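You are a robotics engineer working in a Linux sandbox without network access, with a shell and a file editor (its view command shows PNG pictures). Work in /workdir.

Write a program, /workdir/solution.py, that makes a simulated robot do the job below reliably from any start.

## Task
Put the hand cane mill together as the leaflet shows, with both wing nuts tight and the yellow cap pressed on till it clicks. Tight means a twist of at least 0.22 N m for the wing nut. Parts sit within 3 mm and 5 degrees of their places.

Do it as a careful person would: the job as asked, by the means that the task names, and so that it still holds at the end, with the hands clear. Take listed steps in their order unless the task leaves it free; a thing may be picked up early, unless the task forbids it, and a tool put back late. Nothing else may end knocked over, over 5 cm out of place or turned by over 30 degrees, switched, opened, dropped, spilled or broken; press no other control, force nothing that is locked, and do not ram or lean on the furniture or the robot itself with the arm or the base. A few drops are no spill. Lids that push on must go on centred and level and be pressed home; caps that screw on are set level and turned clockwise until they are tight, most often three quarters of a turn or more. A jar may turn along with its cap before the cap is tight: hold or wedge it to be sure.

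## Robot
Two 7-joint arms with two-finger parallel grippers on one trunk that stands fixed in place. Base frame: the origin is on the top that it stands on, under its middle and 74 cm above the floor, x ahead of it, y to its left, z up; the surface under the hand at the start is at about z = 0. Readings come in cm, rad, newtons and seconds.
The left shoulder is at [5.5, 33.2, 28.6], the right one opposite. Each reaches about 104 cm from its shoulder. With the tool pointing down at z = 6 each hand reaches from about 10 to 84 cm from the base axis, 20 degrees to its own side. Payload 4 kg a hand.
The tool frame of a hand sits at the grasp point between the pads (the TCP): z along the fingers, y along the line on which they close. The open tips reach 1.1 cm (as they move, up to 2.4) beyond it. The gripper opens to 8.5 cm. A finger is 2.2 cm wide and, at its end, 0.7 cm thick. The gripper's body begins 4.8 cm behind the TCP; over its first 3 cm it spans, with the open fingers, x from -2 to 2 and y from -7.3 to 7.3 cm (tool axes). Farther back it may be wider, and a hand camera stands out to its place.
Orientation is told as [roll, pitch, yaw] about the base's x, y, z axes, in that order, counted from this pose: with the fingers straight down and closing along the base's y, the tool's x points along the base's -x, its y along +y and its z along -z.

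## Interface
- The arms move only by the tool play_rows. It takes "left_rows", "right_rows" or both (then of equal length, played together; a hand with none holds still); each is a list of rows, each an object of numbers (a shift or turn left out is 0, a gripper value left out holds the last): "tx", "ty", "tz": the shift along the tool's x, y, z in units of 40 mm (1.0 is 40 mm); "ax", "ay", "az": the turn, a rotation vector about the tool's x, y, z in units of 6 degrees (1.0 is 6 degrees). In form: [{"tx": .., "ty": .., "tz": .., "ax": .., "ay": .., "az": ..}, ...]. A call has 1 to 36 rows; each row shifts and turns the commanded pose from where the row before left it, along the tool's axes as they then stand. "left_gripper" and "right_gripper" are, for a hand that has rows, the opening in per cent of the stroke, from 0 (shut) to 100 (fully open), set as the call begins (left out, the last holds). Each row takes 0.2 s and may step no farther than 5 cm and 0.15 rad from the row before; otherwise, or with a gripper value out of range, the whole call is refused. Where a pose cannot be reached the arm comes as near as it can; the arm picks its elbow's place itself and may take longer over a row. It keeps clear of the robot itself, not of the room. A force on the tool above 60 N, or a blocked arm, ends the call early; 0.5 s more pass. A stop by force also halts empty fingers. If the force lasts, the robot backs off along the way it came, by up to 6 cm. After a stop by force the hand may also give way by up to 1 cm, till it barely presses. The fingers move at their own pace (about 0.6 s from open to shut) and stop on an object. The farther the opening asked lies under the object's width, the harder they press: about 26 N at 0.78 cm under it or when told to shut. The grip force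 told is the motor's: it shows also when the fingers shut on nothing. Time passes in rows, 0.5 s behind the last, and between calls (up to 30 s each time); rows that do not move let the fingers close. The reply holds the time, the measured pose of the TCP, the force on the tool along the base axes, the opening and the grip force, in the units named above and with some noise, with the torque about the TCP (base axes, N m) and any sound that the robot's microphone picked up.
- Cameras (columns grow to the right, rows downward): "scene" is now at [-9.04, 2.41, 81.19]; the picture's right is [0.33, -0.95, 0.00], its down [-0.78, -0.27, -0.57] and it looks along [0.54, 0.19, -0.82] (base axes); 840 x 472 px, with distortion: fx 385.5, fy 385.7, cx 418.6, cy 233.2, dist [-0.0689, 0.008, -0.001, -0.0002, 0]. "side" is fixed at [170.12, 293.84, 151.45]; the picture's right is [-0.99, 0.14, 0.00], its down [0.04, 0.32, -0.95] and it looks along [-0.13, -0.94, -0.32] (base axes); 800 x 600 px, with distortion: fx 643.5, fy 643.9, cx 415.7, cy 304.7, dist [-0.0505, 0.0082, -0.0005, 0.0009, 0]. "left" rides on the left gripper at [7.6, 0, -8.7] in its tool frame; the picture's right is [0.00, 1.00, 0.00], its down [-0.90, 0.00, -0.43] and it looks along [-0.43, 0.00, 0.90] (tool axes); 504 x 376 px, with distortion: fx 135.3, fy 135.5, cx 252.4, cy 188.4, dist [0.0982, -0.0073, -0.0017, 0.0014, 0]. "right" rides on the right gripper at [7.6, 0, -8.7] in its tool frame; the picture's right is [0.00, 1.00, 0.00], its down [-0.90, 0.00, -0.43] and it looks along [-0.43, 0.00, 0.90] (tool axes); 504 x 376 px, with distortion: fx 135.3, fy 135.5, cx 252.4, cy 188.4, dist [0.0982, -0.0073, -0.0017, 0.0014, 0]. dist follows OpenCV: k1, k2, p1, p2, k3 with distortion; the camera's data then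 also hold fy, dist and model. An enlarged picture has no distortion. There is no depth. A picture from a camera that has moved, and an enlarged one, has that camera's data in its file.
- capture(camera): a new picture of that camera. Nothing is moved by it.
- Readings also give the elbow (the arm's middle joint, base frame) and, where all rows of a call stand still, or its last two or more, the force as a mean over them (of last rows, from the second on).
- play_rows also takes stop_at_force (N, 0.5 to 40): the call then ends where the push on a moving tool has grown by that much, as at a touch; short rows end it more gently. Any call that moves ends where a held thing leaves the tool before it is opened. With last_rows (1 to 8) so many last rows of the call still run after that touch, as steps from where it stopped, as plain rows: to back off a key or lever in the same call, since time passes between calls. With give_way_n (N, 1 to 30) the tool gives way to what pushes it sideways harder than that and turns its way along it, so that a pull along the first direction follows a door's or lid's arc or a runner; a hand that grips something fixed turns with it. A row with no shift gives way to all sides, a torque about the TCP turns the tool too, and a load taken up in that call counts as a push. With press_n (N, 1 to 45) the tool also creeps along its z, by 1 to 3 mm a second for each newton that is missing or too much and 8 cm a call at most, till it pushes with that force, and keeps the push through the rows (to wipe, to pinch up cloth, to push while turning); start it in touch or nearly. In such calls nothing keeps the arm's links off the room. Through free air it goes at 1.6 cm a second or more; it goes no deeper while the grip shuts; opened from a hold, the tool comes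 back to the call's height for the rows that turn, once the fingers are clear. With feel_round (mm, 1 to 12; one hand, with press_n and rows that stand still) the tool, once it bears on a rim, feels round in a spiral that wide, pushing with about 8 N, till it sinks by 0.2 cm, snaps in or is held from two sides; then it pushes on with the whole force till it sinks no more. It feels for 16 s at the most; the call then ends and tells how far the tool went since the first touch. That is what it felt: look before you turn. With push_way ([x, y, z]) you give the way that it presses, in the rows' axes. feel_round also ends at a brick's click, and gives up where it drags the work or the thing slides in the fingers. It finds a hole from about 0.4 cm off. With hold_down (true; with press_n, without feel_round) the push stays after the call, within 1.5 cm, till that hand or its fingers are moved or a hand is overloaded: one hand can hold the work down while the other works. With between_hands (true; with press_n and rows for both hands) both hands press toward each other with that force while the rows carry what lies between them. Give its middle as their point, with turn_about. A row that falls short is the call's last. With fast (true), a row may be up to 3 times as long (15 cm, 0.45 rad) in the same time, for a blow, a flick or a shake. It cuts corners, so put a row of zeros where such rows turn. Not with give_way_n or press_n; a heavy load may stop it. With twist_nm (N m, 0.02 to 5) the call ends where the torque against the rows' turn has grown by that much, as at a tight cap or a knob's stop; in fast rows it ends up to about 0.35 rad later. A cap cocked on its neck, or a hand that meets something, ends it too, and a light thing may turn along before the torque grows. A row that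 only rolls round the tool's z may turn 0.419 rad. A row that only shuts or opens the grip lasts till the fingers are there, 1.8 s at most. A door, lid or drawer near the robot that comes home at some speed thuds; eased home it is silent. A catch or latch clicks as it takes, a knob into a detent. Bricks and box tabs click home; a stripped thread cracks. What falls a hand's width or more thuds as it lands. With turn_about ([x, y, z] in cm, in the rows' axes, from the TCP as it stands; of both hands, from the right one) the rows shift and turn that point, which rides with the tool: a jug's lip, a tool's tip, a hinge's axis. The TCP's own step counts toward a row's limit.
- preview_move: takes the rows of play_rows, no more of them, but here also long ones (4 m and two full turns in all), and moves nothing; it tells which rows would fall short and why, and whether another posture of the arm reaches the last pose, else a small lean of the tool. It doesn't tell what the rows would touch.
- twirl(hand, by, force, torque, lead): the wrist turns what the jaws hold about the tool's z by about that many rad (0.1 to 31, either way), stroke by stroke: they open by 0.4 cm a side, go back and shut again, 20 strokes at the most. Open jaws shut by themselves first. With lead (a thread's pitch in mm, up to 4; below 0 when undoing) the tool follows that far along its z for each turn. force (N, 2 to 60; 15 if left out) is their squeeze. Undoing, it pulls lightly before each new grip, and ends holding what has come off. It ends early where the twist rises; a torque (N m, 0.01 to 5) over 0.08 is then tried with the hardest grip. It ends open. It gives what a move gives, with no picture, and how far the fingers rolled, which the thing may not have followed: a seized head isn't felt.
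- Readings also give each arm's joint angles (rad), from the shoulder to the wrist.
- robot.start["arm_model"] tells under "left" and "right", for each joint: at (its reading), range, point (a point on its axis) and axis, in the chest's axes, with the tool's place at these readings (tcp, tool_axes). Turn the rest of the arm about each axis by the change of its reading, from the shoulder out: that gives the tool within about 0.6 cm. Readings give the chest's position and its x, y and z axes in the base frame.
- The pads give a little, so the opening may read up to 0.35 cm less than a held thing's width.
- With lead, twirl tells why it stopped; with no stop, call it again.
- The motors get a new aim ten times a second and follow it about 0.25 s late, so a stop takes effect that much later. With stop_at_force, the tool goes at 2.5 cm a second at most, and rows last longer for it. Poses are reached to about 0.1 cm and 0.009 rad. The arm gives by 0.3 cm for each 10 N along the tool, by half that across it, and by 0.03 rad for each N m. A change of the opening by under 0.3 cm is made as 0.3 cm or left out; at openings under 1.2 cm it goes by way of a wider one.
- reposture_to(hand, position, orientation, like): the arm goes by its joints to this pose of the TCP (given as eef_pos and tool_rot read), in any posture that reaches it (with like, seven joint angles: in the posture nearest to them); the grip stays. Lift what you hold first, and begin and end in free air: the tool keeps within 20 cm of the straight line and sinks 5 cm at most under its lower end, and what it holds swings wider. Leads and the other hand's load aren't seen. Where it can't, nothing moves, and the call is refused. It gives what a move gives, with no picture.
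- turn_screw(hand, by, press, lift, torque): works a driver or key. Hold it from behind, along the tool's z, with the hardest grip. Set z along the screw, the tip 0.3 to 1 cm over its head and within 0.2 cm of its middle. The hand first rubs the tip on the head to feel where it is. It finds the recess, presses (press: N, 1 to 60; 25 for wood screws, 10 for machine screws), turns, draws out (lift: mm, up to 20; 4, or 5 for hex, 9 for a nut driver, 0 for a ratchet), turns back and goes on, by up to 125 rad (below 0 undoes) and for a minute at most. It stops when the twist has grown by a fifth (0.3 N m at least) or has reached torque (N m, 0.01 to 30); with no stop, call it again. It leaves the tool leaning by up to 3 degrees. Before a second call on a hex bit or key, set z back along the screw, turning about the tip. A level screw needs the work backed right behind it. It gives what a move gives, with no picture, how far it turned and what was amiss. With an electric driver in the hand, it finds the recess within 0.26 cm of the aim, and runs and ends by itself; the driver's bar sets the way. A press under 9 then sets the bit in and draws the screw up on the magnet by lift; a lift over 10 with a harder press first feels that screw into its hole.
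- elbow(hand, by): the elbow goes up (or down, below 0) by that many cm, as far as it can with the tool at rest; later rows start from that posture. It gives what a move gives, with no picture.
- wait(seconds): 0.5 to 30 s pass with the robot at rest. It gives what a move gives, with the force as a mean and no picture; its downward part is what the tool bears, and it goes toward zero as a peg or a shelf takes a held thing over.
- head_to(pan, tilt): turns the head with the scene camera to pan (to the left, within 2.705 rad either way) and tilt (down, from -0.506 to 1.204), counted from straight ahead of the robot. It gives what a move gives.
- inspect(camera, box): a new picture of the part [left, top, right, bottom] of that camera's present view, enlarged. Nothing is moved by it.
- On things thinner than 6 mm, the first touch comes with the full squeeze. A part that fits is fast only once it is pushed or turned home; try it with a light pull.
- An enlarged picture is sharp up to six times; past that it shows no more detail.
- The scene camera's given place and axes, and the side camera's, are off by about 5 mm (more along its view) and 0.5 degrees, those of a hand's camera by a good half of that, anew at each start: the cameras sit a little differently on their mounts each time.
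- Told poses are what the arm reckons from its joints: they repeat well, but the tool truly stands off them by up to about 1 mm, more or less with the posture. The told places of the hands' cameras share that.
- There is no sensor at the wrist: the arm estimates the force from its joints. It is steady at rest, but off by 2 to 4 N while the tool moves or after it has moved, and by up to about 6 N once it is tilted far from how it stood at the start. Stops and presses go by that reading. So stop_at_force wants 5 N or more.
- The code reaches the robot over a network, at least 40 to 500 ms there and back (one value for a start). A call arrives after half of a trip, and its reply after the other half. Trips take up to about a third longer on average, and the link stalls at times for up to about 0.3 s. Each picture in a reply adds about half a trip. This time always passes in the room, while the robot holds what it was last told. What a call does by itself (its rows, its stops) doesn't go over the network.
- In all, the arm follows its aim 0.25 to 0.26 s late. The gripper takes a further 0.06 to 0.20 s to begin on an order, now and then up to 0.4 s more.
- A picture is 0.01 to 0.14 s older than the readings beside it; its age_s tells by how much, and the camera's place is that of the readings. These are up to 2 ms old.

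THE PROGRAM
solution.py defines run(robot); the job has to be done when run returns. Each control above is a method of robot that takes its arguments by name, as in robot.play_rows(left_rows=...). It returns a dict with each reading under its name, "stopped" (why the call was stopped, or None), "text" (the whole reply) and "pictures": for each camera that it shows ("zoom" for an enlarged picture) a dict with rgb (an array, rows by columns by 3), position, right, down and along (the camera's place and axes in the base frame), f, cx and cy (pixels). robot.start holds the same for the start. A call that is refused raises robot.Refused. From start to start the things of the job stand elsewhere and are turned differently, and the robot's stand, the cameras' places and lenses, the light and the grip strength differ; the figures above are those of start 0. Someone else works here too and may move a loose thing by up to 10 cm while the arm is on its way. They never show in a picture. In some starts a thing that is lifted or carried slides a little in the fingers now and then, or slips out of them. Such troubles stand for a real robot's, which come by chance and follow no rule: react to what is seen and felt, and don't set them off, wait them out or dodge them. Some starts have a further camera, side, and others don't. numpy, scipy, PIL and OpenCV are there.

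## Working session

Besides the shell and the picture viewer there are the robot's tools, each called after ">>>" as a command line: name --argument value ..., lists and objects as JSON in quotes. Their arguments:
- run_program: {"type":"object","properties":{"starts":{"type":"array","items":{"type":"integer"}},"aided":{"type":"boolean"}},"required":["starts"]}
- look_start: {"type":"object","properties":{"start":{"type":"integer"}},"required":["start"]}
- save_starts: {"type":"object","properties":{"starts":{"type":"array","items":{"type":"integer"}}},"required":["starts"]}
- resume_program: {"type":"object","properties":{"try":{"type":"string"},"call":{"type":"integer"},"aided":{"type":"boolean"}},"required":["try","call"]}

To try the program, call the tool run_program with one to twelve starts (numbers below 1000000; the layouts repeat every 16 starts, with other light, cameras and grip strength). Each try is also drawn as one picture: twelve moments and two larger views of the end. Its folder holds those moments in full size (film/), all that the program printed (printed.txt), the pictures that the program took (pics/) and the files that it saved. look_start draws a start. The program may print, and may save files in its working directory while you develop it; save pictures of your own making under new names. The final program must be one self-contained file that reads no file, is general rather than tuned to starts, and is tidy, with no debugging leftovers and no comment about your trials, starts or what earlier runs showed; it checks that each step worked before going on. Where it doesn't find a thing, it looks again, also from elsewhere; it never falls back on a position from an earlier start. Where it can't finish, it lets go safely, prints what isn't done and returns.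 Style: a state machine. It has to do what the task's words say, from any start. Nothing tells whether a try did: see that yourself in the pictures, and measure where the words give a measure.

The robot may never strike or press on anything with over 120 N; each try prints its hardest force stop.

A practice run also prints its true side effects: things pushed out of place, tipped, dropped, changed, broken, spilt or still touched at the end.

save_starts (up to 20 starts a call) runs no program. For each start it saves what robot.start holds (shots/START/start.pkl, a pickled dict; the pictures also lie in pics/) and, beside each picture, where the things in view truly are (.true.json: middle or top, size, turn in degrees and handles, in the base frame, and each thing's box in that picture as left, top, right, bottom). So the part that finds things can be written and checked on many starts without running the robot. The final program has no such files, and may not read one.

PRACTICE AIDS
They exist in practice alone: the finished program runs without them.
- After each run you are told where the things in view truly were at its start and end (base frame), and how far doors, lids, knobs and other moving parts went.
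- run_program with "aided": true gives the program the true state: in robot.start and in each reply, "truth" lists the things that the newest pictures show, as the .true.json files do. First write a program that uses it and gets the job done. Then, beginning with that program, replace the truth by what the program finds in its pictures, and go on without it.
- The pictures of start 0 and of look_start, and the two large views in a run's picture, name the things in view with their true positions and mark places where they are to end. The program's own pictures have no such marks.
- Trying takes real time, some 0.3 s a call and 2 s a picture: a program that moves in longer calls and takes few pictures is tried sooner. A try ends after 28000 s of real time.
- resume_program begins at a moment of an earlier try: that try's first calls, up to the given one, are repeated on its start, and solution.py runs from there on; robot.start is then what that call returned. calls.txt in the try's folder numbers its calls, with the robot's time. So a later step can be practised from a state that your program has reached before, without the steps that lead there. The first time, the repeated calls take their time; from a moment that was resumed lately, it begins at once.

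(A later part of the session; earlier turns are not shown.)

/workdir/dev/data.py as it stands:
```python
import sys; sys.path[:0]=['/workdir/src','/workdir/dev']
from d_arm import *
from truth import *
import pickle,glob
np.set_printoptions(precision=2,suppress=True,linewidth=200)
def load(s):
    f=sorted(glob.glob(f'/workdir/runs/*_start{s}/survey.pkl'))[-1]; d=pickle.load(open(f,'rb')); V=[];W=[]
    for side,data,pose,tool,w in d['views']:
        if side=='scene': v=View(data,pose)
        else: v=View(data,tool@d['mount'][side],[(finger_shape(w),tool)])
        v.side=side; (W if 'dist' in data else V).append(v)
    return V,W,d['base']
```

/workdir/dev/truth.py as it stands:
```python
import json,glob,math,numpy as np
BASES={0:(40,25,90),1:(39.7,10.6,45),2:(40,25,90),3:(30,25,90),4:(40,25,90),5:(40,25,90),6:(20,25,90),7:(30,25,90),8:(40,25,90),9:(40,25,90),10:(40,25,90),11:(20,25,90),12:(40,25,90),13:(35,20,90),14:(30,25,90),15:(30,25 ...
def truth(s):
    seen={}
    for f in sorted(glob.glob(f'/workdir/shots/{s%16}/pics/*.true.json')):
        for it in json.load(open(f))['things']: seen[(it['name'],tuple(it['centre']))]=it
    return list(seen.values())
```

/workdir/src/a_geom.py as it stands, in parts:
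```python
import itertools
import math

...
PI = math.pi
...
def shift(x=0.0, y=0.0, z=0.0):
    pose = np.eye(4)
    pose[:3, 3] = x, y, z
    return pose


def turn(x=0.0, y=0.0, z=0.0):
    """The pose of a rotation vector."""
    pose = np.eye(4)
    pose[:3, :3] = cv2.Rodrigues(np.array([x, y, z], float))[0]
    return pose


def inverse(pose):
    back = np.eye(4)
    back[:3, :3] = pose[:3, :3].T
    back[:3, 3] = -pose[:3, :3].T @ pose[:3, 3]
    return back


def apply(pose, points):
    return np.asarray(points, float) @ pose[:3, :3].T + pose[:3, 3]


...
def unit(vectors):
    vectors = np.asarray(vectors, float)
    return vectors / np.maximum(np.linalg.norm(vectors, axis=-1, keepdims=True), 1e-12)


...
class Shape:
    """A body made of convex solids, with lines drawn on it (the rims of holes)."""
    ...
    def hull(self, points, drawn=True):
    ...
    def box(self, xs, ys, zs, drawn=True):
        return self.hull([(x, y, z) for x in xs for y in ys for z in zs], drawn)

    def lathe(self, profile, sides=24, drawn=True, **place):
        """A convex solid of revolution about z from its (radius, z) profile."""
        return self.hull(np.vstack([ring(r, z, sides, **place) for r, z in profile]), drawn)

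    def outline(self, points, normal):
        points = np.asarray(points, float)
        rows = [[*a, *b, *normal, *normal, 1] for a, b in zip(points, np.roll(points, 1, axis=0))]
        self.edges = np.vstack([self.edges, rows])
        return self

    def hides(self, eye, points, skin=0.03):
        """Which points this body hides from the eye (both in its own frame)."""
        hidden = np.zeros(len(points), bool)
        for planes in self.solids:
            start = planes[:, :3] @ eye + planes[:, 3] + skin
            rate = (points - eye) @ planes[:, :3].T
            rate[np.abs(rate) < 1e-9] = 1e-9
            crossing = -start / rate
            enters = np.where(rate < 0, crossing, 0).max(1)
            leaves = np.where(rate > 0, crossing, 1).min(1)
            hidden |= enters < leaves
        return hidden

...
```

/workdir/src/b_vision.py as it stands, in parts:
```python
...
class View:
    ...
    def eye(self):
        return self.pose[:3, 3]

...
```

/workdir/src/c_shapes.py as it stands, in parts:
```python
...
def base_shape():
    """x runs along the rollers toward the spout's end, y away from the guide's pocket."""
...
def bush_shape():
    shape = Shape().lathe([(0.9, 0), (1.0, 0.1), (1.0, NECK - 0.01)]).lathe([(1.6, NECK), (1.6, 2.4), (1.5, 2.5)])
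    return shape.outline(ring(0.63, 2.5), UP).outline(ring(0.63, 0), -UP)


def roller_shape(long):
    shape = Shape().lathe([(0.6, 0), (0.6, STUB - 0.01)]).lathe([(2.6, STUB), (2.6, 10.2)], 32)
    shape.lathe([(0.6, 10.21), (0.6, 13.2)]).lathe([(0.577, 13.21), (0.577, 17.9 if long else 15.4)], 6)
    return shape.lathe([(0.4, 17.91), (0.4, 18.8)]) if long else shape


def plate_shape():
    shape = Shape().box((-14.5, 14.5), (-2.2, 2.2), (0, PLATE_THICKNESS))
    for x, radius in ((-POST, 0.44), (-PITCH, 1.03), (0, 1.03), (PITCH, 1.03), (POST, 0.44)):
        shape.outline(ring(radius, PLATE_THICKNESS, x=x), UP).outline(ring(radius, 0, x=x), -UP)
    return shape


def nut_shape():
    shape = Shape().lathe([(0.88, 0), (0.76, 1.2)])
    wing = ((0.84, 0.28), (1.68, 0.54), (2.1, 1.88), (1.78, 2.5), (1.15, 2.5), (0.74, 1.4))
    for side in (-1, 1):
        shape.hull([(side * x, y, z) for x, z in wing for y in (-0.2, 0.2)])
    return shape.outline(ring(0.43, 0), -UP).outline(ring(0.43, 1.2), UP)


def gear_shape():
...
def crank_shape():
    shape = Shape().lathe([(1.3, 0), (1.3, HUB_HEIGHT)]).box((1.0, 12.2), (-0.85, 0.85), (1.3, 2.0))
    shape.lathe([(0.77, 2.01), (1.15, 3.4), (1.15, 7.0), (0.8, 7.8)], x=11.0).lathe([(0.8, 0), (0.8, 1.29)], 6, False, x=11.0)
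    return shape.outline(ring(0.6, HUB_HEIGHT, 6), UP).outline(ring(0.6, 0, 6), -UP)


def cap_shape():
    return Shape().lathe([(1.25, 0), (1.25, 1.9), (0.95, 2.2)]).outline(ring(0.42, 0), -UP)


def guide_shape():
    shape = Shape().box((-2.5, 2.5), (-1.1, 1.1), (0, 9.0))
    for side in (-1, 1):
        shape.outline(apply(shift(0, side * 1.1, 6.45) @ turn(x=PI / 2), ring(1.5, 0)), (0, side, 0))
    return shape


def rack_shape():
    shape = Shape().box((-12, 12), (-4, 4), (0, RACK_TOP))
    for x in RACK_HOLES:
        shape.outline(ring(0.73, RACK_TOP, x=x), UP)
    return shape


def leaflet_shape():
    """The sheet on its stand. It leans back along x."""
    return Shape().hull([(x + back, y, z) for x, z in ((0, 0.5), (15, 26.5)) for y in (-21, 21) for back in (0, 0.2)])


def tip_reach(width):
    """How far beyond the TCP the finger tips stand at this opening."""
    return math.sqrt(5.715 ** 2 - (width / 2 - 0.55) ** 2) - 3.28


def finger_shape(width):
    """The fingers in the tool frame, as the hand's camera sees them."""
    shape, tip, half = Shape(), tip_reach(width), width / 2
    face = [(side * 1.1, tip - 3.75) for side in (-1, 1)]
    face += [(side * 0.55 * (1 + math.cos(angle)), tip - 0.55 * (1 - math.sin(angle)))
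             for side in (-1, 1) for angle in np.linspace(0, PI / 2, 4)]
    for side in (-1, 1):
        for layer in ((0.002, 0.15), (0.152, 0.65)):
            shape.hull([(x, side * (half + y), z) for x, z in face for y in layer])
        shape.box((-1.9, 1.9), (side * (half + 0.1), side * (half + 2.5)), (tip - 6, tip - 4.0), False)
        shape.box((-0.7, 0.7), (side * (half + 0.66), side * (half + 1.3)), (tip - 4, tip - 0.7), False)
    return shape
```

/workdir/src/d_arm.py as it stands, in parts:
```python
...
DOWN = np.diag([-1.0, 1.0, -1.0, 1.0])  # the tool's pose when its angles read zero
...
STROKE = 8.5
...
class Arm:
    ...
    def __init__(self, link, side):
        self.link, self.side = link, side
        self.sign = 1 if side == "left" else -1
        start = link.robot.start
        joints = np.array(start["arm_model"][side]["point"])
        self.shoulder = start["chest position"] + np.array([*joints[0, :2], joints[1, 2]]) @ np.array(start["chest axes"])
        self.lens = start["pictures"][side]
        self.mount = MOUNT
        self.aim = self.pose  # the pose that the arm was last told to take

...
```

View /tmp/a.png

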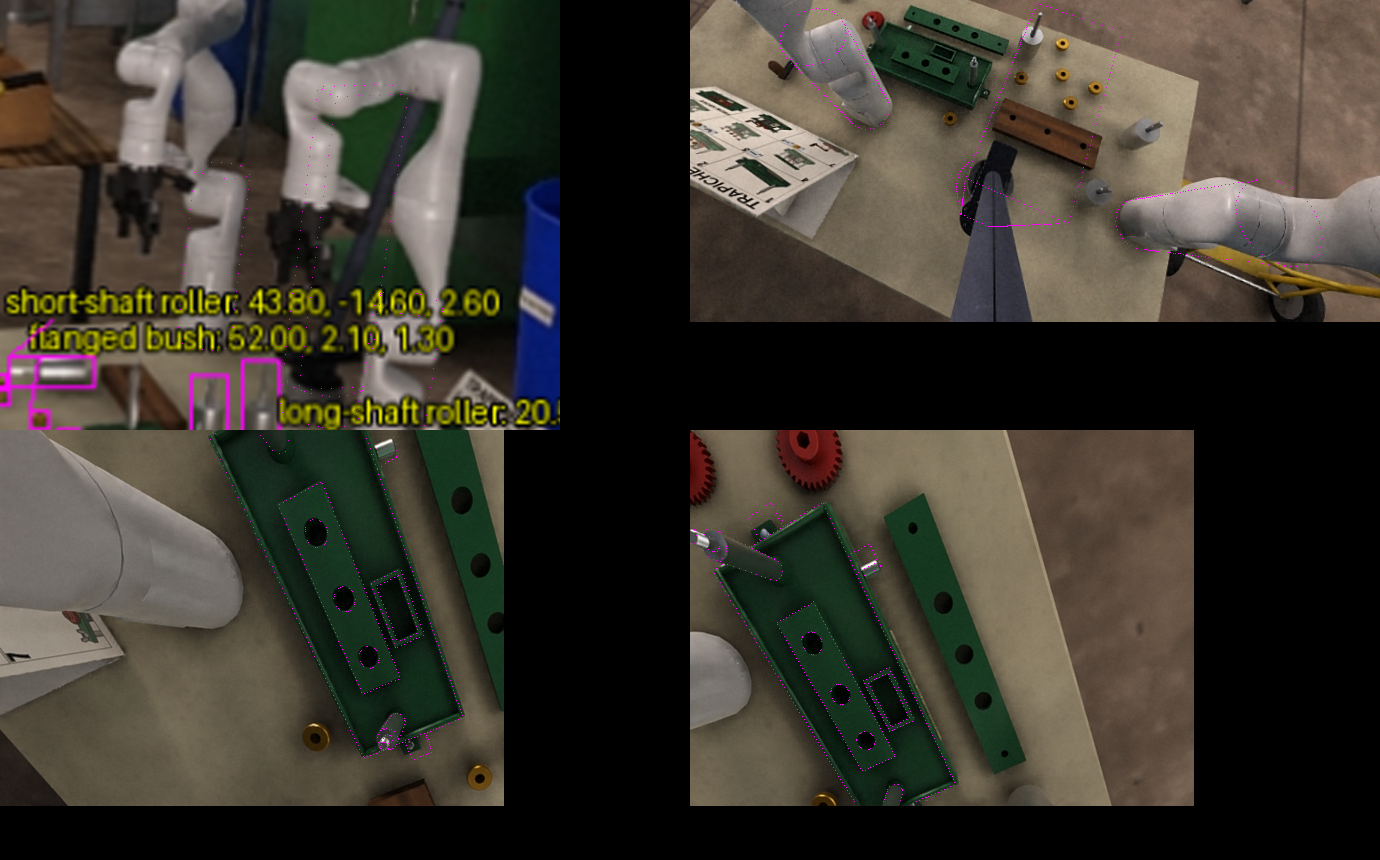

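```bash
cd /workdir && python3 - <<'E'
import re
p='src/a_geom.py'; s=open(p).read()
s=s.replace('''    def hides(self, eye''','''    def cloud(self, spacing):
        """Its corners, and points spread over its faces."""
        points = []
        for corners in self.corners:
            for a, b, c in corners[ConvexHull(corners).simplices]:
                count = math.ceil(np.linalg.norm([b - a, c - a, c - b], axis=1).max() / spacing)
                points += [a + (b - a) * i / count + (c - a) * j / count for i in range(count + 1) for j in range(count + 1 - i)]
        points = np.vstack([*self.corners, points])
        return points[np.unique(np.round(points / spacing), axis=0, return_index=True)[1]]

    def hides(self, eye''')
s=s.replace("import itertools\n","import functools\nimport itertools\n")
open(p,'w').write(s)
p='src/c_shapes.py'; s=open(p).read()
s=s.replace('''def finger_shape(width):
    """The fingers in the tool frame, as the hand's camera sees them."""
''','''@functools.lru_cache(64)
def finger_shape(width):
    """The fingers in the tool frame."""
''')
s+='''

@functools.lru_cache(64)
def hand_shape(width):
    """The gripper behind its fingers, its camera and the wrist, in the tool frame."""
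    tip, half = tip_reach(width), width / 2
    span = 6.5 + 0.1 * width
    links = ((half + 2.5, tip - 4.0), (half + 3.1, tip - 4.8), (span, -4.8), (span, -9.0), (half + 0.1, -9.0), (half + 0.1, tip - 4.0))
    shape = Shape().box((-2, 2), (-3.8, 3.8), (-8.8, -4.8)).lathe([(3.8, -8.8), (4.7, -17), (4.7, -25), (6.5, -36)], 12)
    for side in (-1, 1):
        shape.hull([(x, side * y, z) for x in (-1.95, 1.95) for y, z in links])
    return shape.box((-5.4, 9.8), (-2, 2), (-12.4, -8.7)).box((0, 7.9), (-4.5, 4.5), (-18, -15))
'''
open(p,'w').write(s)
E
cat > src/e_kinds.py <<'E'
from d_arm import *  # DEV


# ----------------------------------------------------------------------------------------------
# The kinds of things: how they look, how they can lie and how they can be held
# ----------------------------------------------------------------------------------------------
class Hold:
    """The tool's pose in the frame of the thing that it holds, the width there, and how much worse it is than the best hold."""

    def __init__(self, pose, width, cost):
        self.pose, self.width, self.cost = pose, width, cost
        self.opening = min(width + (1.0 if width < 4 else 1.4), STROKE)


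def holds(width, edge, tilts, turns=(0,), x=0.0, side=1, cost=0.0):
    """Holds that close along the thing's y, tilted about that line and turned about z (in degrees).
    The pads' ends reach down to the height edge, or with side -1 up to it."""
    found = []
    for tilt, about in itertools.product(np.radians(tilts), np.radians(turns)):
        height = edge + side * 0.55 * (1 + abs(math.cos(tilt)) + abs(math.sin(tilt)))
        pose = shift(x, 0, height) @ turn(z=about) @ turn(y=tilt) @ DOWN @ shift(z=1.1 - tip_reach(width))
        found.append(Hold(pose, width, cost))
    return found


class Kind:
    """middle: the point that looks like its middle. spot: half the width of its patch of colour.
    rests: for each way of lying on the table, the tilt and the turn after which it looks the same.
    folds: in how many turns about its z it is the same to the hand."""

    def __init__(self, name, count, shape, colour, middle, spot, rests, fill=0.85, folds=1, grips=()):
        self.name, self.count, self.shape, self.colour = name, count, shape, colour
        self.middle, self.spot, self.fill = np.array(middle, float), spot, fill
        self.corners = np.vstack(shape.corners)
        self.radius = float(np.linalg.norm(self.corners - self.middle, axis=1).max())
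        self.alike = np.array([turn(z=FULL * k / folds) for k in range(folds)])
        self.holds = list(grips)
        self.rests = []
        for tilt, period in rests:
            x, y, _ = apply(tilt, self.middle)
            self.rests.append((shift(-x, -y, -apply(tilt, self.corners)[:, 2].min()) @ tilt, period))

    @functools.cached_property
    def cloud(self):
        return self.shape.cloud(1.0)

    def spread(self, rest):
        """How far it reaches from its middle over the table in that rest."""
        return float(np.linalg.norm(apply(self.rests[rest][0], self.corners)[:, :2], axis=1).max())

    def turns(self, rest, step):
        """Its poses in that rest about the origin, turned from each other by about step."""
        pose, period = self.rests[rest]
        count = max(1, round(period / step))
        return [turn(z=period * k / count) @ pose for k in range(count)]


class Thing:
    """One thing of a kind, where it was last seen."""

    def __init__(self, kind, pose, rest=0, score=1.0):
        self.kind, self.pose, self.rest, self.score = kind, pose, rest, score

    @property
    def middle(self):
        return apply(self.pose, self.kind.middle)

    @property
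    def corners(self):
        return apply(self.pose, self.kind.corners)

    @property
    def body(self):
        return self.kind.shape, self.pose


FULL = 2 * PI
UPRIGHT, UPSIDE_DOWN, ON_SIDE, ON_FACE = np.eye(4), turn(x=PI), turn(y=PI / 2), turn(x=PI / 2)
STEEP = (0, 20, -20, 40, -40)
SLANTED = (55, -55, 70, -70, 90, -90)
BACKWARD = (110, -110, 125, -125, 140, -140, 160, -160, 180)
ROLLER_HOLDS = holds(1.1, 13.4, (0, 20, -20)) + holds(5.2, 5.3, (-40, -50, -60, -90), cost=0.5)

BASE = Kind("base", 1, base_shape(), "green", (0, -0.85, 2.5), 6.0, [(UPRIGHT, FULL)])
RACK = Kind("rack", 1, rack_shape(), "brown", (0, 0, 2.5), 4.0, [(UPRIGHT, PI)])
LEAFLET = Kind("leaflet", 1, leaflet_shape(), "pale", (7.5, 0, 13.5), 12.0, [(UPRIGHT, FULL)])
PLATE = Kind("plate", 1, plate_shape(), "green", (0, 0, 0.7), 2.2, [(UPRIGHT, PI)], folds=2,
             grips=holds(4.4, 0.25, (30, 40, -30)) + holds(4.4, 0.25, (0, 15), x=3.3, cost=0.5) + holds(4.4, 0.25, (0, 15), x=-3.3, cost=0.5))
BUSH = Kind("bush", 6, bush_shape(), "yellow", (0, 0, 1.5), 1.6,
            [(UPRIGHT, 0), (UPSIDE_DOWN, 0), (turn(y=1.107), FULL), (ON_SIDE, FULL)], folds=24,
            grips=holds(3.2, 1.5, STEEP + SLANTED) + holds(3.2, 2.25, BACKWARD, side=-1))
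CAP = Kind("cap", 1, cap_shape(), "yellow", (0, 0, 1.1), 1.2, [(UPRIGHT, 0), (UPSIDE_DOWN, 0), (ON_SIDE, FULL)], folds=24,
           grips=holds(2.5, 0.4, STEEP + SLANTED) + holds(2.5, 1.9, BACKWARD, side=-1))
GEAR = Kind("gear", 3, gear_shape(), "red", (0, 0, 1.2), 2.8, [(UPRIGHT, PI / 3), (UPSIDE_DOWN, PI / 3)], folds=6,
            grips=holds(2.6, 1.45, STEEP, (0, 20, 40)))
CRANK = Kind("crank", 1, crank_shape(), "black", (4.5, 0, 1.4), 1.0, [(UPRIGHT, FULL), (ON_FACE, FULL), (turn(x=-PI / 2), FULL)], 0.55,
             grips=holds(1.7, 0.9, STEEP, (0, 180), x=2.9))
SHORT = Kind("short roller", 2, roller_shape(False), "pale", (0, 0, 7.7), 2.6, [(UPRIGHT, 0), (ON_SIDE, FULL)], 0.3, 24, ROLLER_HOLDS)
LONG = Kind("long roller", 1, roller_shape(True), "pale", (0, 0, 7.7), 2.6, [(UPRIGHT, 0), (ON_SIDE, FULL)], 0.3, 24, ROLLER_HOLDS)
GUIDE = Kind("cane guide", 1, guide_shape(), "pale", (0, 0, 4.5), 1.8,
             [(UPRIGHT, PI), (UPSIDE_DOWN, PI), (ON_FACE, FULL), (ON_SIDE, FULL)], 0.5, 2,
             holds(2.2, 6.5, STEEP) + holds(5.0, 6.5, STEEP + SLANTED, (90,), cost=0.3))
NUT = Kind("wing nut", 2, nut_shape(), "pale", (0, 0, 1.25), 1.2, [(UPRIGHT, PI), (turn(x=1.97), FULL)], 0.45, 2,
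           holds(4.2, 1.0, STEEP + SLANTED, (90,)))
PARTS = (PLATE, GEAR, BUSH, CAP, CRANK, SHORT, LONG, GUIDE, NUT)
E
cat > dev/t_holds.py <<'E'
import sys; sys.path[:0]=['/workdir/dev']
from data import *
from e_kinds import *
for k in PARTS:
    out=[]
    for h in k.holds:
        P=np.vstack([hand_shape(h.width).cloud(.5),hand_shape(h.opening).cloud(.5),finger_shape(h.opening).cloud(.3)]); P=apply(h.pose,P)
        gap=min((P@s[:,:3].T+s[:,3]).max(1).min() for s in k.shape.solids)
        low=[]
        for r,(pose,per) in enumerate(k.rests):
            best=None
            for a in k.alike:
                T=pose@a@h.pose
                if abs(T[2,1])<.1:
                    z=min(apply(T,np.vstack(finger_shape(h.width).corners))[:,2].min(),apply(T,np.vstack(hand_shape(h.opening).corners))[:,2].min()-.5)
                    best=z if best is None else max(best,z)
            low.append('-' if best is None or best<.15 else f'{best:.1f}')
        d=-h.pose[:3,2]
        out.append(f"w{h.width} t{math.degrees(math.acos(np.clip(d[2],-1,1)))*(1 if h.pose[2,0]>=-1e-9 else -1):.0f} gap{gap:.1f} [{' '.join(low)}]")
    print(k.name,'; '.join(out))
print(len(hand_shape(3.).cloud(1.3)),len(finger_shape(3.).cloud(.6)))
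E
python3 dev/t_holds.py
```

```text
plate w4.4 t30 gap0.7 [0.3]; w4.4 t40 gap0.7 [0.3]; w4.4 t-30 gap0.7 [0.3]; w4.4 t0 gap0.7 [0.2]; w4.4 t15 gap0.7 [0.3]; w4.4 t0 gap0.7 [0.2]; w4.4 t15 gap0.7 [0.3]
gear w2.6 t0 gap0.3 [1.4 -]; w2.6 t0 gap0.3 [1.4 -]; w2.6 t0 gap0.3 [1.4 -]; w2.6 t20 gap0.4 [1.5 -]; w2.6 t20 gap0.4 [1.5 -]; w2.6 t20 gap0.4 [1.5 -]; w2.6 t-20 gap0.4 [1.5 -]; w2.6 t-20 gap0.4 [1.5 -]; w2.6 t-20 gap0.4 [1.5 -]; w2.6 t40 gap0.4 [1.5 -]; w2.6 t40 gap0.4 [1.5 -]; w2.6 t40 gap0.4 [1.5 -]; w2.6 t-40 gap0.4 [1.5 -]; w2.6 t-40 gap0.4 [1.5 -]; w2.6 t-40 gap0.4 [1.5 -]
bush w3.2 t0 gap0.5 [1.5 - 0.7 -]; w3.2 t20 gap0.5 [1.5 - 0.8 -]; w3.2 t-20 gap0.5 [1.5 - 0.8 -]; w3.2 t40 gap0.5 [1.5 - 0.8 -]; w3.2 t-40 gap0.5 [1.5 - 0.8 0.3]; w3.2 t55 gap0.5 [1.5 - 0.9 0.3]; w3.2 t-55 gap0.5 [- - 0.9 0.3]; w3.2 t70 gap0.5 [0.6 - 0.9 0.4]; w3.2 t-70 gap0.5 [- - 0.9 0.4]; w3.2 t90 gap0.5 [- - 0.7 0.5]; w3.2 t-90 gap0.5 [- - 0.7 0.5]; w3.2 t110 gap0.5 [- - - 0.4]; w3.2 t-110 gap0.5 [- - - 0.4]; w3.2 t125 gap0.5 [- - - 0.3]; w3.2 t-125 gap0.5 [- 0.3 - 0.3]; w3.2 t140 gap0.5 [- 0.3 - 0.3]; w3.2 t-140 gap0.5 [- 0.3 - -]; w3.2 t160 gap0.5 [- 0.3 - -]; w3.2 t-160 gap0.5 [- 0.3 - -]; w3.2 t180 gap0.5 [- 0.2 - -]
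cap w2.5 t0 gap0.5 [0.4 - -]; w2.5 t20 gap0.5 [0.4 - -]; w2.5 t-20 gap0.5 [0.4 - -]; w2.5 t40 gap0.5 [0.4 - -]; w2.5 t-40 gap0.5 [0.4 - -]; w2.5 t55 gap0.5 [0.4 - -]; w2.5 t-55 gap0.5 [- - -]; w2.5 t70 gap0.5 [- - -]; w2.5 t-70 gap0.5 [- - -]; w2.5 t90 gap0.5 [- - -]; w2.5 t-90 gap0.5 [- - -]; w2.5 t110 gap0.5 [- - -]; w2.5 t-110 gap0.5 [- - -]; w2.5 t125 gap0.5 [- - -]; w2.5 t-125 gap0.5 [- 0.3 -]; w2.5 t140 gap0.5 [- 0.3 -]; w2.5 t-140 gap0.5 [- 0.3 -]; w2.5 t160 gap0.5 [- 0.3 -]; w2.5 t-160 gap0.5 [- 0.3 -]; w2.5 t180 gap0.5 [- 0.3 -]
crank w1.7 t0 gap0.5 [0.9 - -]; w1.7 t0 gap0.5 [0.9 - -]; w1.7 t20 gap0.5 [0.9 - -]; w1.7 t20 gap0.5 [0.9 - -]; w1.7 t-20 gap0.5 [0.9 - -]; w1.7 t-20 gap0.5 [0.9 - -]; w1.7 t40 gap0.1 [0.9 - -]; w1.7 t40 gap0.5 [0.9 - -]; w1.7 t-40 gap0.5 [0.9 - -]; w1.7 t-40 gap0.1 [0.9 - -]
short roller w1.1 t0 gap0.5 [13.4 -]; w1.1 t20 gap0.5 [13.4 -]; w1.1 t-20 gap0.5 [13.4 0.5]; w5.2 t-40 gap0.1 [5.3 1.3]; w5.2 t-50 gap0.3 [4.8 1.3]; w5.2 t-60 gap0.5 [2.4 1.3]; w5.2 t-90 gap0.7 [- 1.5]
long roller w1.1 t0 gap0.2 [13.4 -]; w1.1 t20 gap0.2 [13.4 -]; w1.1 t-20 gap0.2 [13.4 0.5]; w5.2 t-40 gap0.1 [5.3 1.3]; w5.2 t-50 gap0.3 [4.8 1.3]; w5.2 t-60 gap0.5 [2.4 1.3]; w5.2 t-90 gap0.7 [- 1.5]
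cane guide w2.2 t0 gap0.5 [6.5 - - -]; w2.2 t20 gap0.5 [6.5 - - -]; w2.2 t-20 gap0.5 [6.5 - - 0.3]; w2.2 t40 gap0.5 [6.5 - - 0.9]; w2.2 t-40 gap0.3 [6.5 - - 1.2]; w5.0 t0 gap0.7 [6.5 - - -]; w5.0 t20 gap0.7 [6.5 - - -]; w5.0 t-20 gap0.7 [6.5 - - -]; w5.0 t40 gap0.7 [6.5 - - -]; w5.0 t-40 gap0.7 [6.5 - - -]; w5.0 t55 gap0.7 [6.5 - - -]; w5.0 t-55 gap0.7 [4.8 - - -]; w5.0 t70 gap0.7 [5.5 - - -]; w5.0 t-70 gap0.7 [1.4 - - -]; w5.0 t90 gap0.7 [0.6 - - -]; w5.0 t-90 gap0.7 [- - - -]
wing nut w4.2 t0 gap0.7 [1.0 -]; w4.2 t20 gap0.7 [1.0 -]; w4.2 t-20 gap0.7 [1.0 -]; w4.2 t40 gap0.7 [1.0 -]; w4.2 t-40 gap0.7 [1.0 -]; w4.2 t55 gap0.7 [1.0 -]; w4.2 t-55 gap0.7 [- -]; w4.2 t70 gap0.7 [- -]; w4.2 t-70 gap0.7 [- -]; w4.2 t90 gap0.7 [- -]; w4.2 t-90 gap0.7 [- -]
1200 396
```

```bash
cd /workdir && python3 - <<'E'
p='src/e_kinds.py'; s=open(p).read()
a=s.index('def holds('); b=s.index('class Kind:')
s=s[:a]+'''def holds(width, point, tilts, turns=(0,), rest=np.eye(4), depth=0.0, cost=0.0):
    """Holds on a thing in that rest that close along y, tilted about that line and turned about the
    vertical (in degrees). The pads' ends reach down to depth under the thing's point."""
    found = []
    for tilt, about in itertools.product(np.radians(tilts), np.radians(turns)):
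        above = shift(z=0.55 * (1 + abs(math.cos(tilt)) + abs(math.sin(tilt))) - depth)
        pose = shift(*point) @ inverse(rest) @ above @ turn(z=about) @ turn(y=tilt) @ DOWN @ shift(z=1.1 - tip_reach(width))
        found.append(Hold(pose, width, cost))
    return found


'''+s[b:]
a=s.index('FULL = 2')
s=s[:a]+'''FULL = 2 * PI
UPRIGHT, UPSIDE_DOWN, ON_SIDE, ON_FACE, ON_BACK = np.eye(4), turn(x=PI), turn(y=PI / 2), turn(x=PI / 2), turn(x=-PI / 2)
ON_RIMS, ON_WINGS = turn(y=1.107), turn(x=1.97)  # how a bush and a wing nut lie
STEEP = (0, 20, -20, 40, -40)
ANY_TILT = (*STEEP, 55, -47, 68)
ROLLER_HOLDS = holds(1.1, (0, 0, 13.4), (0, 20, -20)) + holds(5.2, (0, 0, 5.6), (-45, -55, -65, -90), cost=0.5)

BASE = Kind("base", 1, base_shape(), "green", (0, -0.85, 2.5), 6.0, [(UPRIGHT, FULL)])
RACK = Kind("rack", 1, rack_shape(), "brown", (0, 0, 2.5), 4.0, [(UPRIGHT, PI)])
LEAFLET = Kind("leaflet", 1, leaflet_shape(), "pale", (7.5, 0, 13.5), 12.0, [(UPRIGHT, FULL)])
PLATE = Kind("plate", 1, plate_shape(), "green", (0, 0, 0.7), 2.2, [(UPRIGHT, PI)], folds=2,
             grips=holds(4.4, (0, 0, 0.25), (30, 40, -30)) + holds(4.4, (3.3, 0, 0.25), (0, 15, -15), (0, 180), cost=0.5))
BUSH = Kind("bush", 6, bush_shape(), "yellow", (0, 0, 1.5), 1.6,
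            [(UPRIGHT, 0), (UPSIDE_DOWN, 0), (ON_RIMS, FULL), (ON_SIDE, FULL)], folds=24,
            grips=holds(3.2, (0, 0, 1.5), ANY_TILT) + holds(3.2, (0, 0, 2.25), ANY_TILT, rest=UPSIDE_DOWN)
            + holds(3.2, (0, 0, 2.2), (0, 20, -20), (0, 180), ON_SIDE, 1.0))
CAP = Kind("cap", 1, cap_shape(), "yellow", (0, 0, 1.1), 1.2, [(UPRIGHT, 0), (UPSIDE_DOWN, 0), (ON_SIDE, FULL)], folds=24,
           grips=holds(2.5, (0, 0, 0.4), STEEP) + holds(2.5, (0, 0, 1.9), STEEP, rest=UPSIDE_DOWN)
           + holds(2.5, (0, 0, 1.6), (45,), (0,), turn(y=-PI / 2), 0.9) + holds(2.5, (0, 0, 0.6), (45,), (0,), ON_SIDE, 0.9)
           + holds(2.5, (0, 0, 1.0), (0,), (0, 180), ON_SIDE, 0.9))
GEAR = Kind("gear", 3, gear_shape(), "red", (0, 0, 1.2), 2.8, [(UPRIGHT, PI / 3), (UPSIDE_DOWN, PI / 3)], folds=6,
            grips=holds(2.6, (0, 0, 1.45), STEEP, (0, 20, 40)))
CRANK = Kind("crank", 1, crank_shape(), "black", (4.5, 0, 1.4), 1.0, [(UPRIGHT, FULL), (ON_FACE, FULL), (ON_BACK, FULL)], 0.55,
             grips=holds(1.7, (2.9, 0, 0.9), (0, 20, -20), (0, 180)))
SHORT = Kind("short roller", 2, roller_shape(False), "pale", (0, 0, 7.7), 2.6, [(UPRIGHT, 0), (ON_SIDE, FULL)], 0.3, 24, ROLLER_HOLDS)
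LONG = Kind("long roller", 1, roller_shape(True), "pale", (0, 0, 7.7), 2.6, [(UPRIGHT, 0), (ON_SIDE, FULL)], 0.3, 24, ROLLER_HOLDS)
GUIDE = Kind("cane guide", 1, guide_shape(), "pale", (0, 0, 4.5), 1.8,
             [(UPRIGHT, PI), (UPSIDE_DOWN, PI), (ON_FACE, FULL), (ON_SIDE, FULL)], 0.5, 2,
             holds(2.2, (0, 0, 6.5), STEEP) + holds(5.0, (0, 0, 6.5), ANY_TILT, (90, -90), ON_FACE, 0.85, 0.3))
NUT = Kind("wing nut", 2, nut_shape(), "pale", (0, 0, 1.25), 1.2, [(UPRIGHT, PI), (ON_WINGS, FULL)], 0.45, 2,
           holds(4.2, (0, 0, 1.0), STEEP, (90,)) + holds(4.2, (0, 0, 1.98), ANY_TILT, (90, -90), ON_WINGS, 0.3))
PARTS = (PLATE, GEAR, BUSH, CAP, CRANK, SHORT, LONG, GUIDE, NUT)
'''
open(p,'w').write(s)
E
python3 dev/t_holds.py | grep -E "^(cap|cane|wing|long)"; python3 -c "
import sys; sys.path[:0]=['src']
from e_kinds import *
print(apply(NUT.rests[1][0],[(2.1,0,1.88),(2.1,.2,1.88),(2.1,-.2,1.88),(0,0,1.98),(0,0,0),(1.78,-.2,2.5),(0,-.88,0),(0,-.76,1.2)]).round(2))"
```

```text
cap w2.5 t0 gap0.5 [0.4 - -]; w2.5 t20 gap0.5 [0.4 - -]; w2.5 t-20 gap0.5 [0.4 - -]; w2.5 t40 gap0.5 [0.4 - -]; w2.5 t-40 gap0.5 [0.4 - -]; w2.5 t180 gap0.5 [- 0.3 -]; w2.5 t-160 gap0.5 [- 0.3 -]; w2.5 t160 gap0.5 [- 0.3 -]; w2.5 t-140 gap0.5 [- 0.3 -]; w2.5 t140 gap0.5 [- 0.3 -]; w2.5 t135 gap0.5 [- - 0.4]; w2.5 t-45 gap0.5 [- - 0.4]; w2.5 t-90 gap0.5 [- - 0.4]; w2.5 t90 gap0.5 [- - 0.4]
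long roller w1.1 t0 gap0.2 [13.4 -]; w1.1 t20 gap0.2 [13.4 -]; w1.1 t-20 gap0.2 [13.4 0.5]; w5.2 t-45 gap0.2 [5.6 1.3]; w5.2 t-55 gap0.4 [3.9 1.3]; w5.2 t-65 gap0.6 [1.6 1.3]; w5.2 t-90 gap0.7 [- 1.5]
cane guide w2.2 t0 gap0.5 [6.5 - - -]; w2.2 t20 gap0.5 [6.5 - - -]; w2.2 t-20 gap0.5 [6.5 - - 0.3]; w2.2 t40 gap0.5 [6.5 - - 0.9]; w2.2 t-40 gap0.3 [6.5 - - 1.2]; w5.0 t90 gap0.7 [- - 0.3 -]; w5.0 t-90 gap0.7 [- - 0.3 -]; w5.0 t110 gap0.7 [- - 0.3 -]; w5.0 t-70 gap0.7 [- - 0.3 -]; w5.0 t70 gap0.7 [4.2 - 0.3 -]; w5.0 t-110 gap0.7 [- 0.2 0.3 -]; w5.0 t130 gap0.3 [- 0.7 0.3 -]; w5.0 t-50 gap0.6 [4.7 - 0.3 -]; w5.0 t50 gap0.6 [5.2 - 0.3 -]; w5.0 t-130 gap0.3 [- 1.2 0.3 -]; w5.0 t145 gap0.1 [- 1.2 0.3 -]; w5.0 t-35 gap0.4 [5.2 - 0.3 -]; w5.0 t43 gap0.5 [5.2 - 0.3 -]; w5.0 t-137 gap0.1 [- 1.2 0.3 -]; w5.0 t158 gap0.0 [- 1.2 - -]; w5.0 t-22 gap0.3 [5.2 - - -]
wing nut w4.2 t0 gap0.7 [1.0 -]; w4.2 t20 gap0.7 [1.0 -]; w4.2 t-20 gap0.7 [1.0 -]; w4.2 t40 gap0.7 [1.0 -]; w4.2 t-40 gap0.7 [1.0 -]; w4.2 t113 gap0.7 [- -]; w4.2 t-113 gap0.7 [- -]; w4.2 t133 gap0.7 [- -]; w4.2 t-93 gap0.7 [- -]; w4.2 t93 gap0.7 [- -]; w4.2 t-133 gap0.7 [- -]; w4.2 t153 gap0.7 [- -]; w4.2 t-73 gap0.7 [- -]; w4.2 t73 gap0.7 [- -]; w4.2 t-153 gap0.7 [- -]; w4.2 t168 gap0.7 [- -]; w4.2 t-58 gap0.7 [- -]; w4.2 t66 gap0.7 [0.2 -]; w4.2 t-160 gap0.7 [- -]; w4.2 t-179 gap0.7 [- -]; w4.2 t-45 gap0.7 [0.3 -]
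[[ 2.1  -0.58  0.44]
 [ 2.1  -0.66  0.62]
 [ 2.1  -0.5   0.25]
 [ 0.   -0.67  0.4 ]
 [ 0.    1.15  1.17]
 [ 1.78 -1.07  0.01]
 [ 0.    1.49  0.36]
 [ 0.    0.34  0.  ]]
```

```bash
cd /workdir && sed -i 's/ANY_TILT, (90, -90), ON_WINGS, 0.3))/ANY_TILT, (90, -90), ON_WINGS, 0.2))/' src/e_kinds.py && python3 - <<'E'
import pickle
d=pickle.load(open('shots/6/start.pkl','rb'))
m=d['arm_model']['left']; print(m.keys()); print(m['range'])
p='src/c_shapes.py'; s=open(p).read()
a=s.index('def leaflet_shape'); b=s.index('def tip_reach')
s=s[:a]+'''def leaflet_shape():
    """The sheet on its stand, in strips. It leans back along x."""
    profile = np.linspace((0, 0.5), (15, 26.5), 6)
    shape = Shape()
    for strip in zip(profile, profile[1:]):
        shape.hull([(x + back, y, z) for x, z in strip for y in (-21, 21) for back in (0, 0.2)], False)
    for side in (-1, 1):
        shape.outline([(0, -21, 0.5), (0, 21, 0.5), (15, 21, 26.5), (15, -21, 26.5)], side * unit((-26, 0, 15)))
    return shape


'''+s[b:]
open(p,'w').write(s)
E
cat dev/lib0.py | head -30
```

```text
dict_keys(['at', 'range', 'point', 'axis', 'slides', 'tcp', 'tool_axes'])
[[-3.05433, 3.05433], [-2.19911, 2.19911], [-3.05433, 3.05433], [0.03491, 2.53073], [-3.05433, 3.05433], [-2.04204, 2.04204], [-3.05433, 3.05433]]
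import numpy as np, time, math, pickle, json
from scipy.spatial.transform import Rotation as Rot
R0=np.diag([-1.,1.,-1.])
def rot_of(rpy): return Rot.from_euler('xyz',rpy).as_matrix()@R0
def rpy_of(R): return Rot.from_matrix(R@R0.T).as_euler('xyz').tolist()
def Rx(a): return Rot.from_rotvec([a,0,0]).as_matrix()
def Ry(a): return Rot.from_rotvec([0,a,0]).as_matrix()
def Rz(a): return Rot.from_rotvec([0,0,a]).as_matrix()
class Arm:
    def __init__(s,robot,side):
        s.robot=robot; s.side=side; s.last=robot.start; s.sync()
    def meas(s):
        return np.array(s.last[s.side+'_eef_pos'],float), rot_of(s.last[s.side+'_tool_rot'])
    def sync(s): s.P,s.R=s.meas()
    def rows(s,P,R,step=4.0,ang=0.14):
        rv=Rot.from_matrix(s.R.T@R).as_rotvec(); d=np.array(P,float)-s.P
        n=max(1,int(math.ceil(max(np.linalg.norm(d)/step,np.linalg.norm(rv)/ang))))
        out=[]
        for i in range(n):
            t=s.R.T@(d/n)/4.0; a=rv/n/math.radians(6)
            out.append(dict(tx=float(t[0]),ty=float(t[1]),tz=float(t[2]),ax=float(a[0]),ay=float(a[1]),az=float(a[2])))
            s.R=s.R@Rot.from_rotvec(rv/n).as_matrix()
        s.P=np.array(P,float)
        return out
    def go(s,P,R=None,grip=None,step=4.0,ang=0.14,**kw):
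        rows=s.rows(P,s.R if R is None else R,step,ang)
        for i in range(0,len(rows),36):
            a={s.side+'_rows':rows[i:i+36]}
            if grip is not None: a[s.side+'_gripper']=grip
            s.last=s.robot.play_rows(**a,**kw)
```

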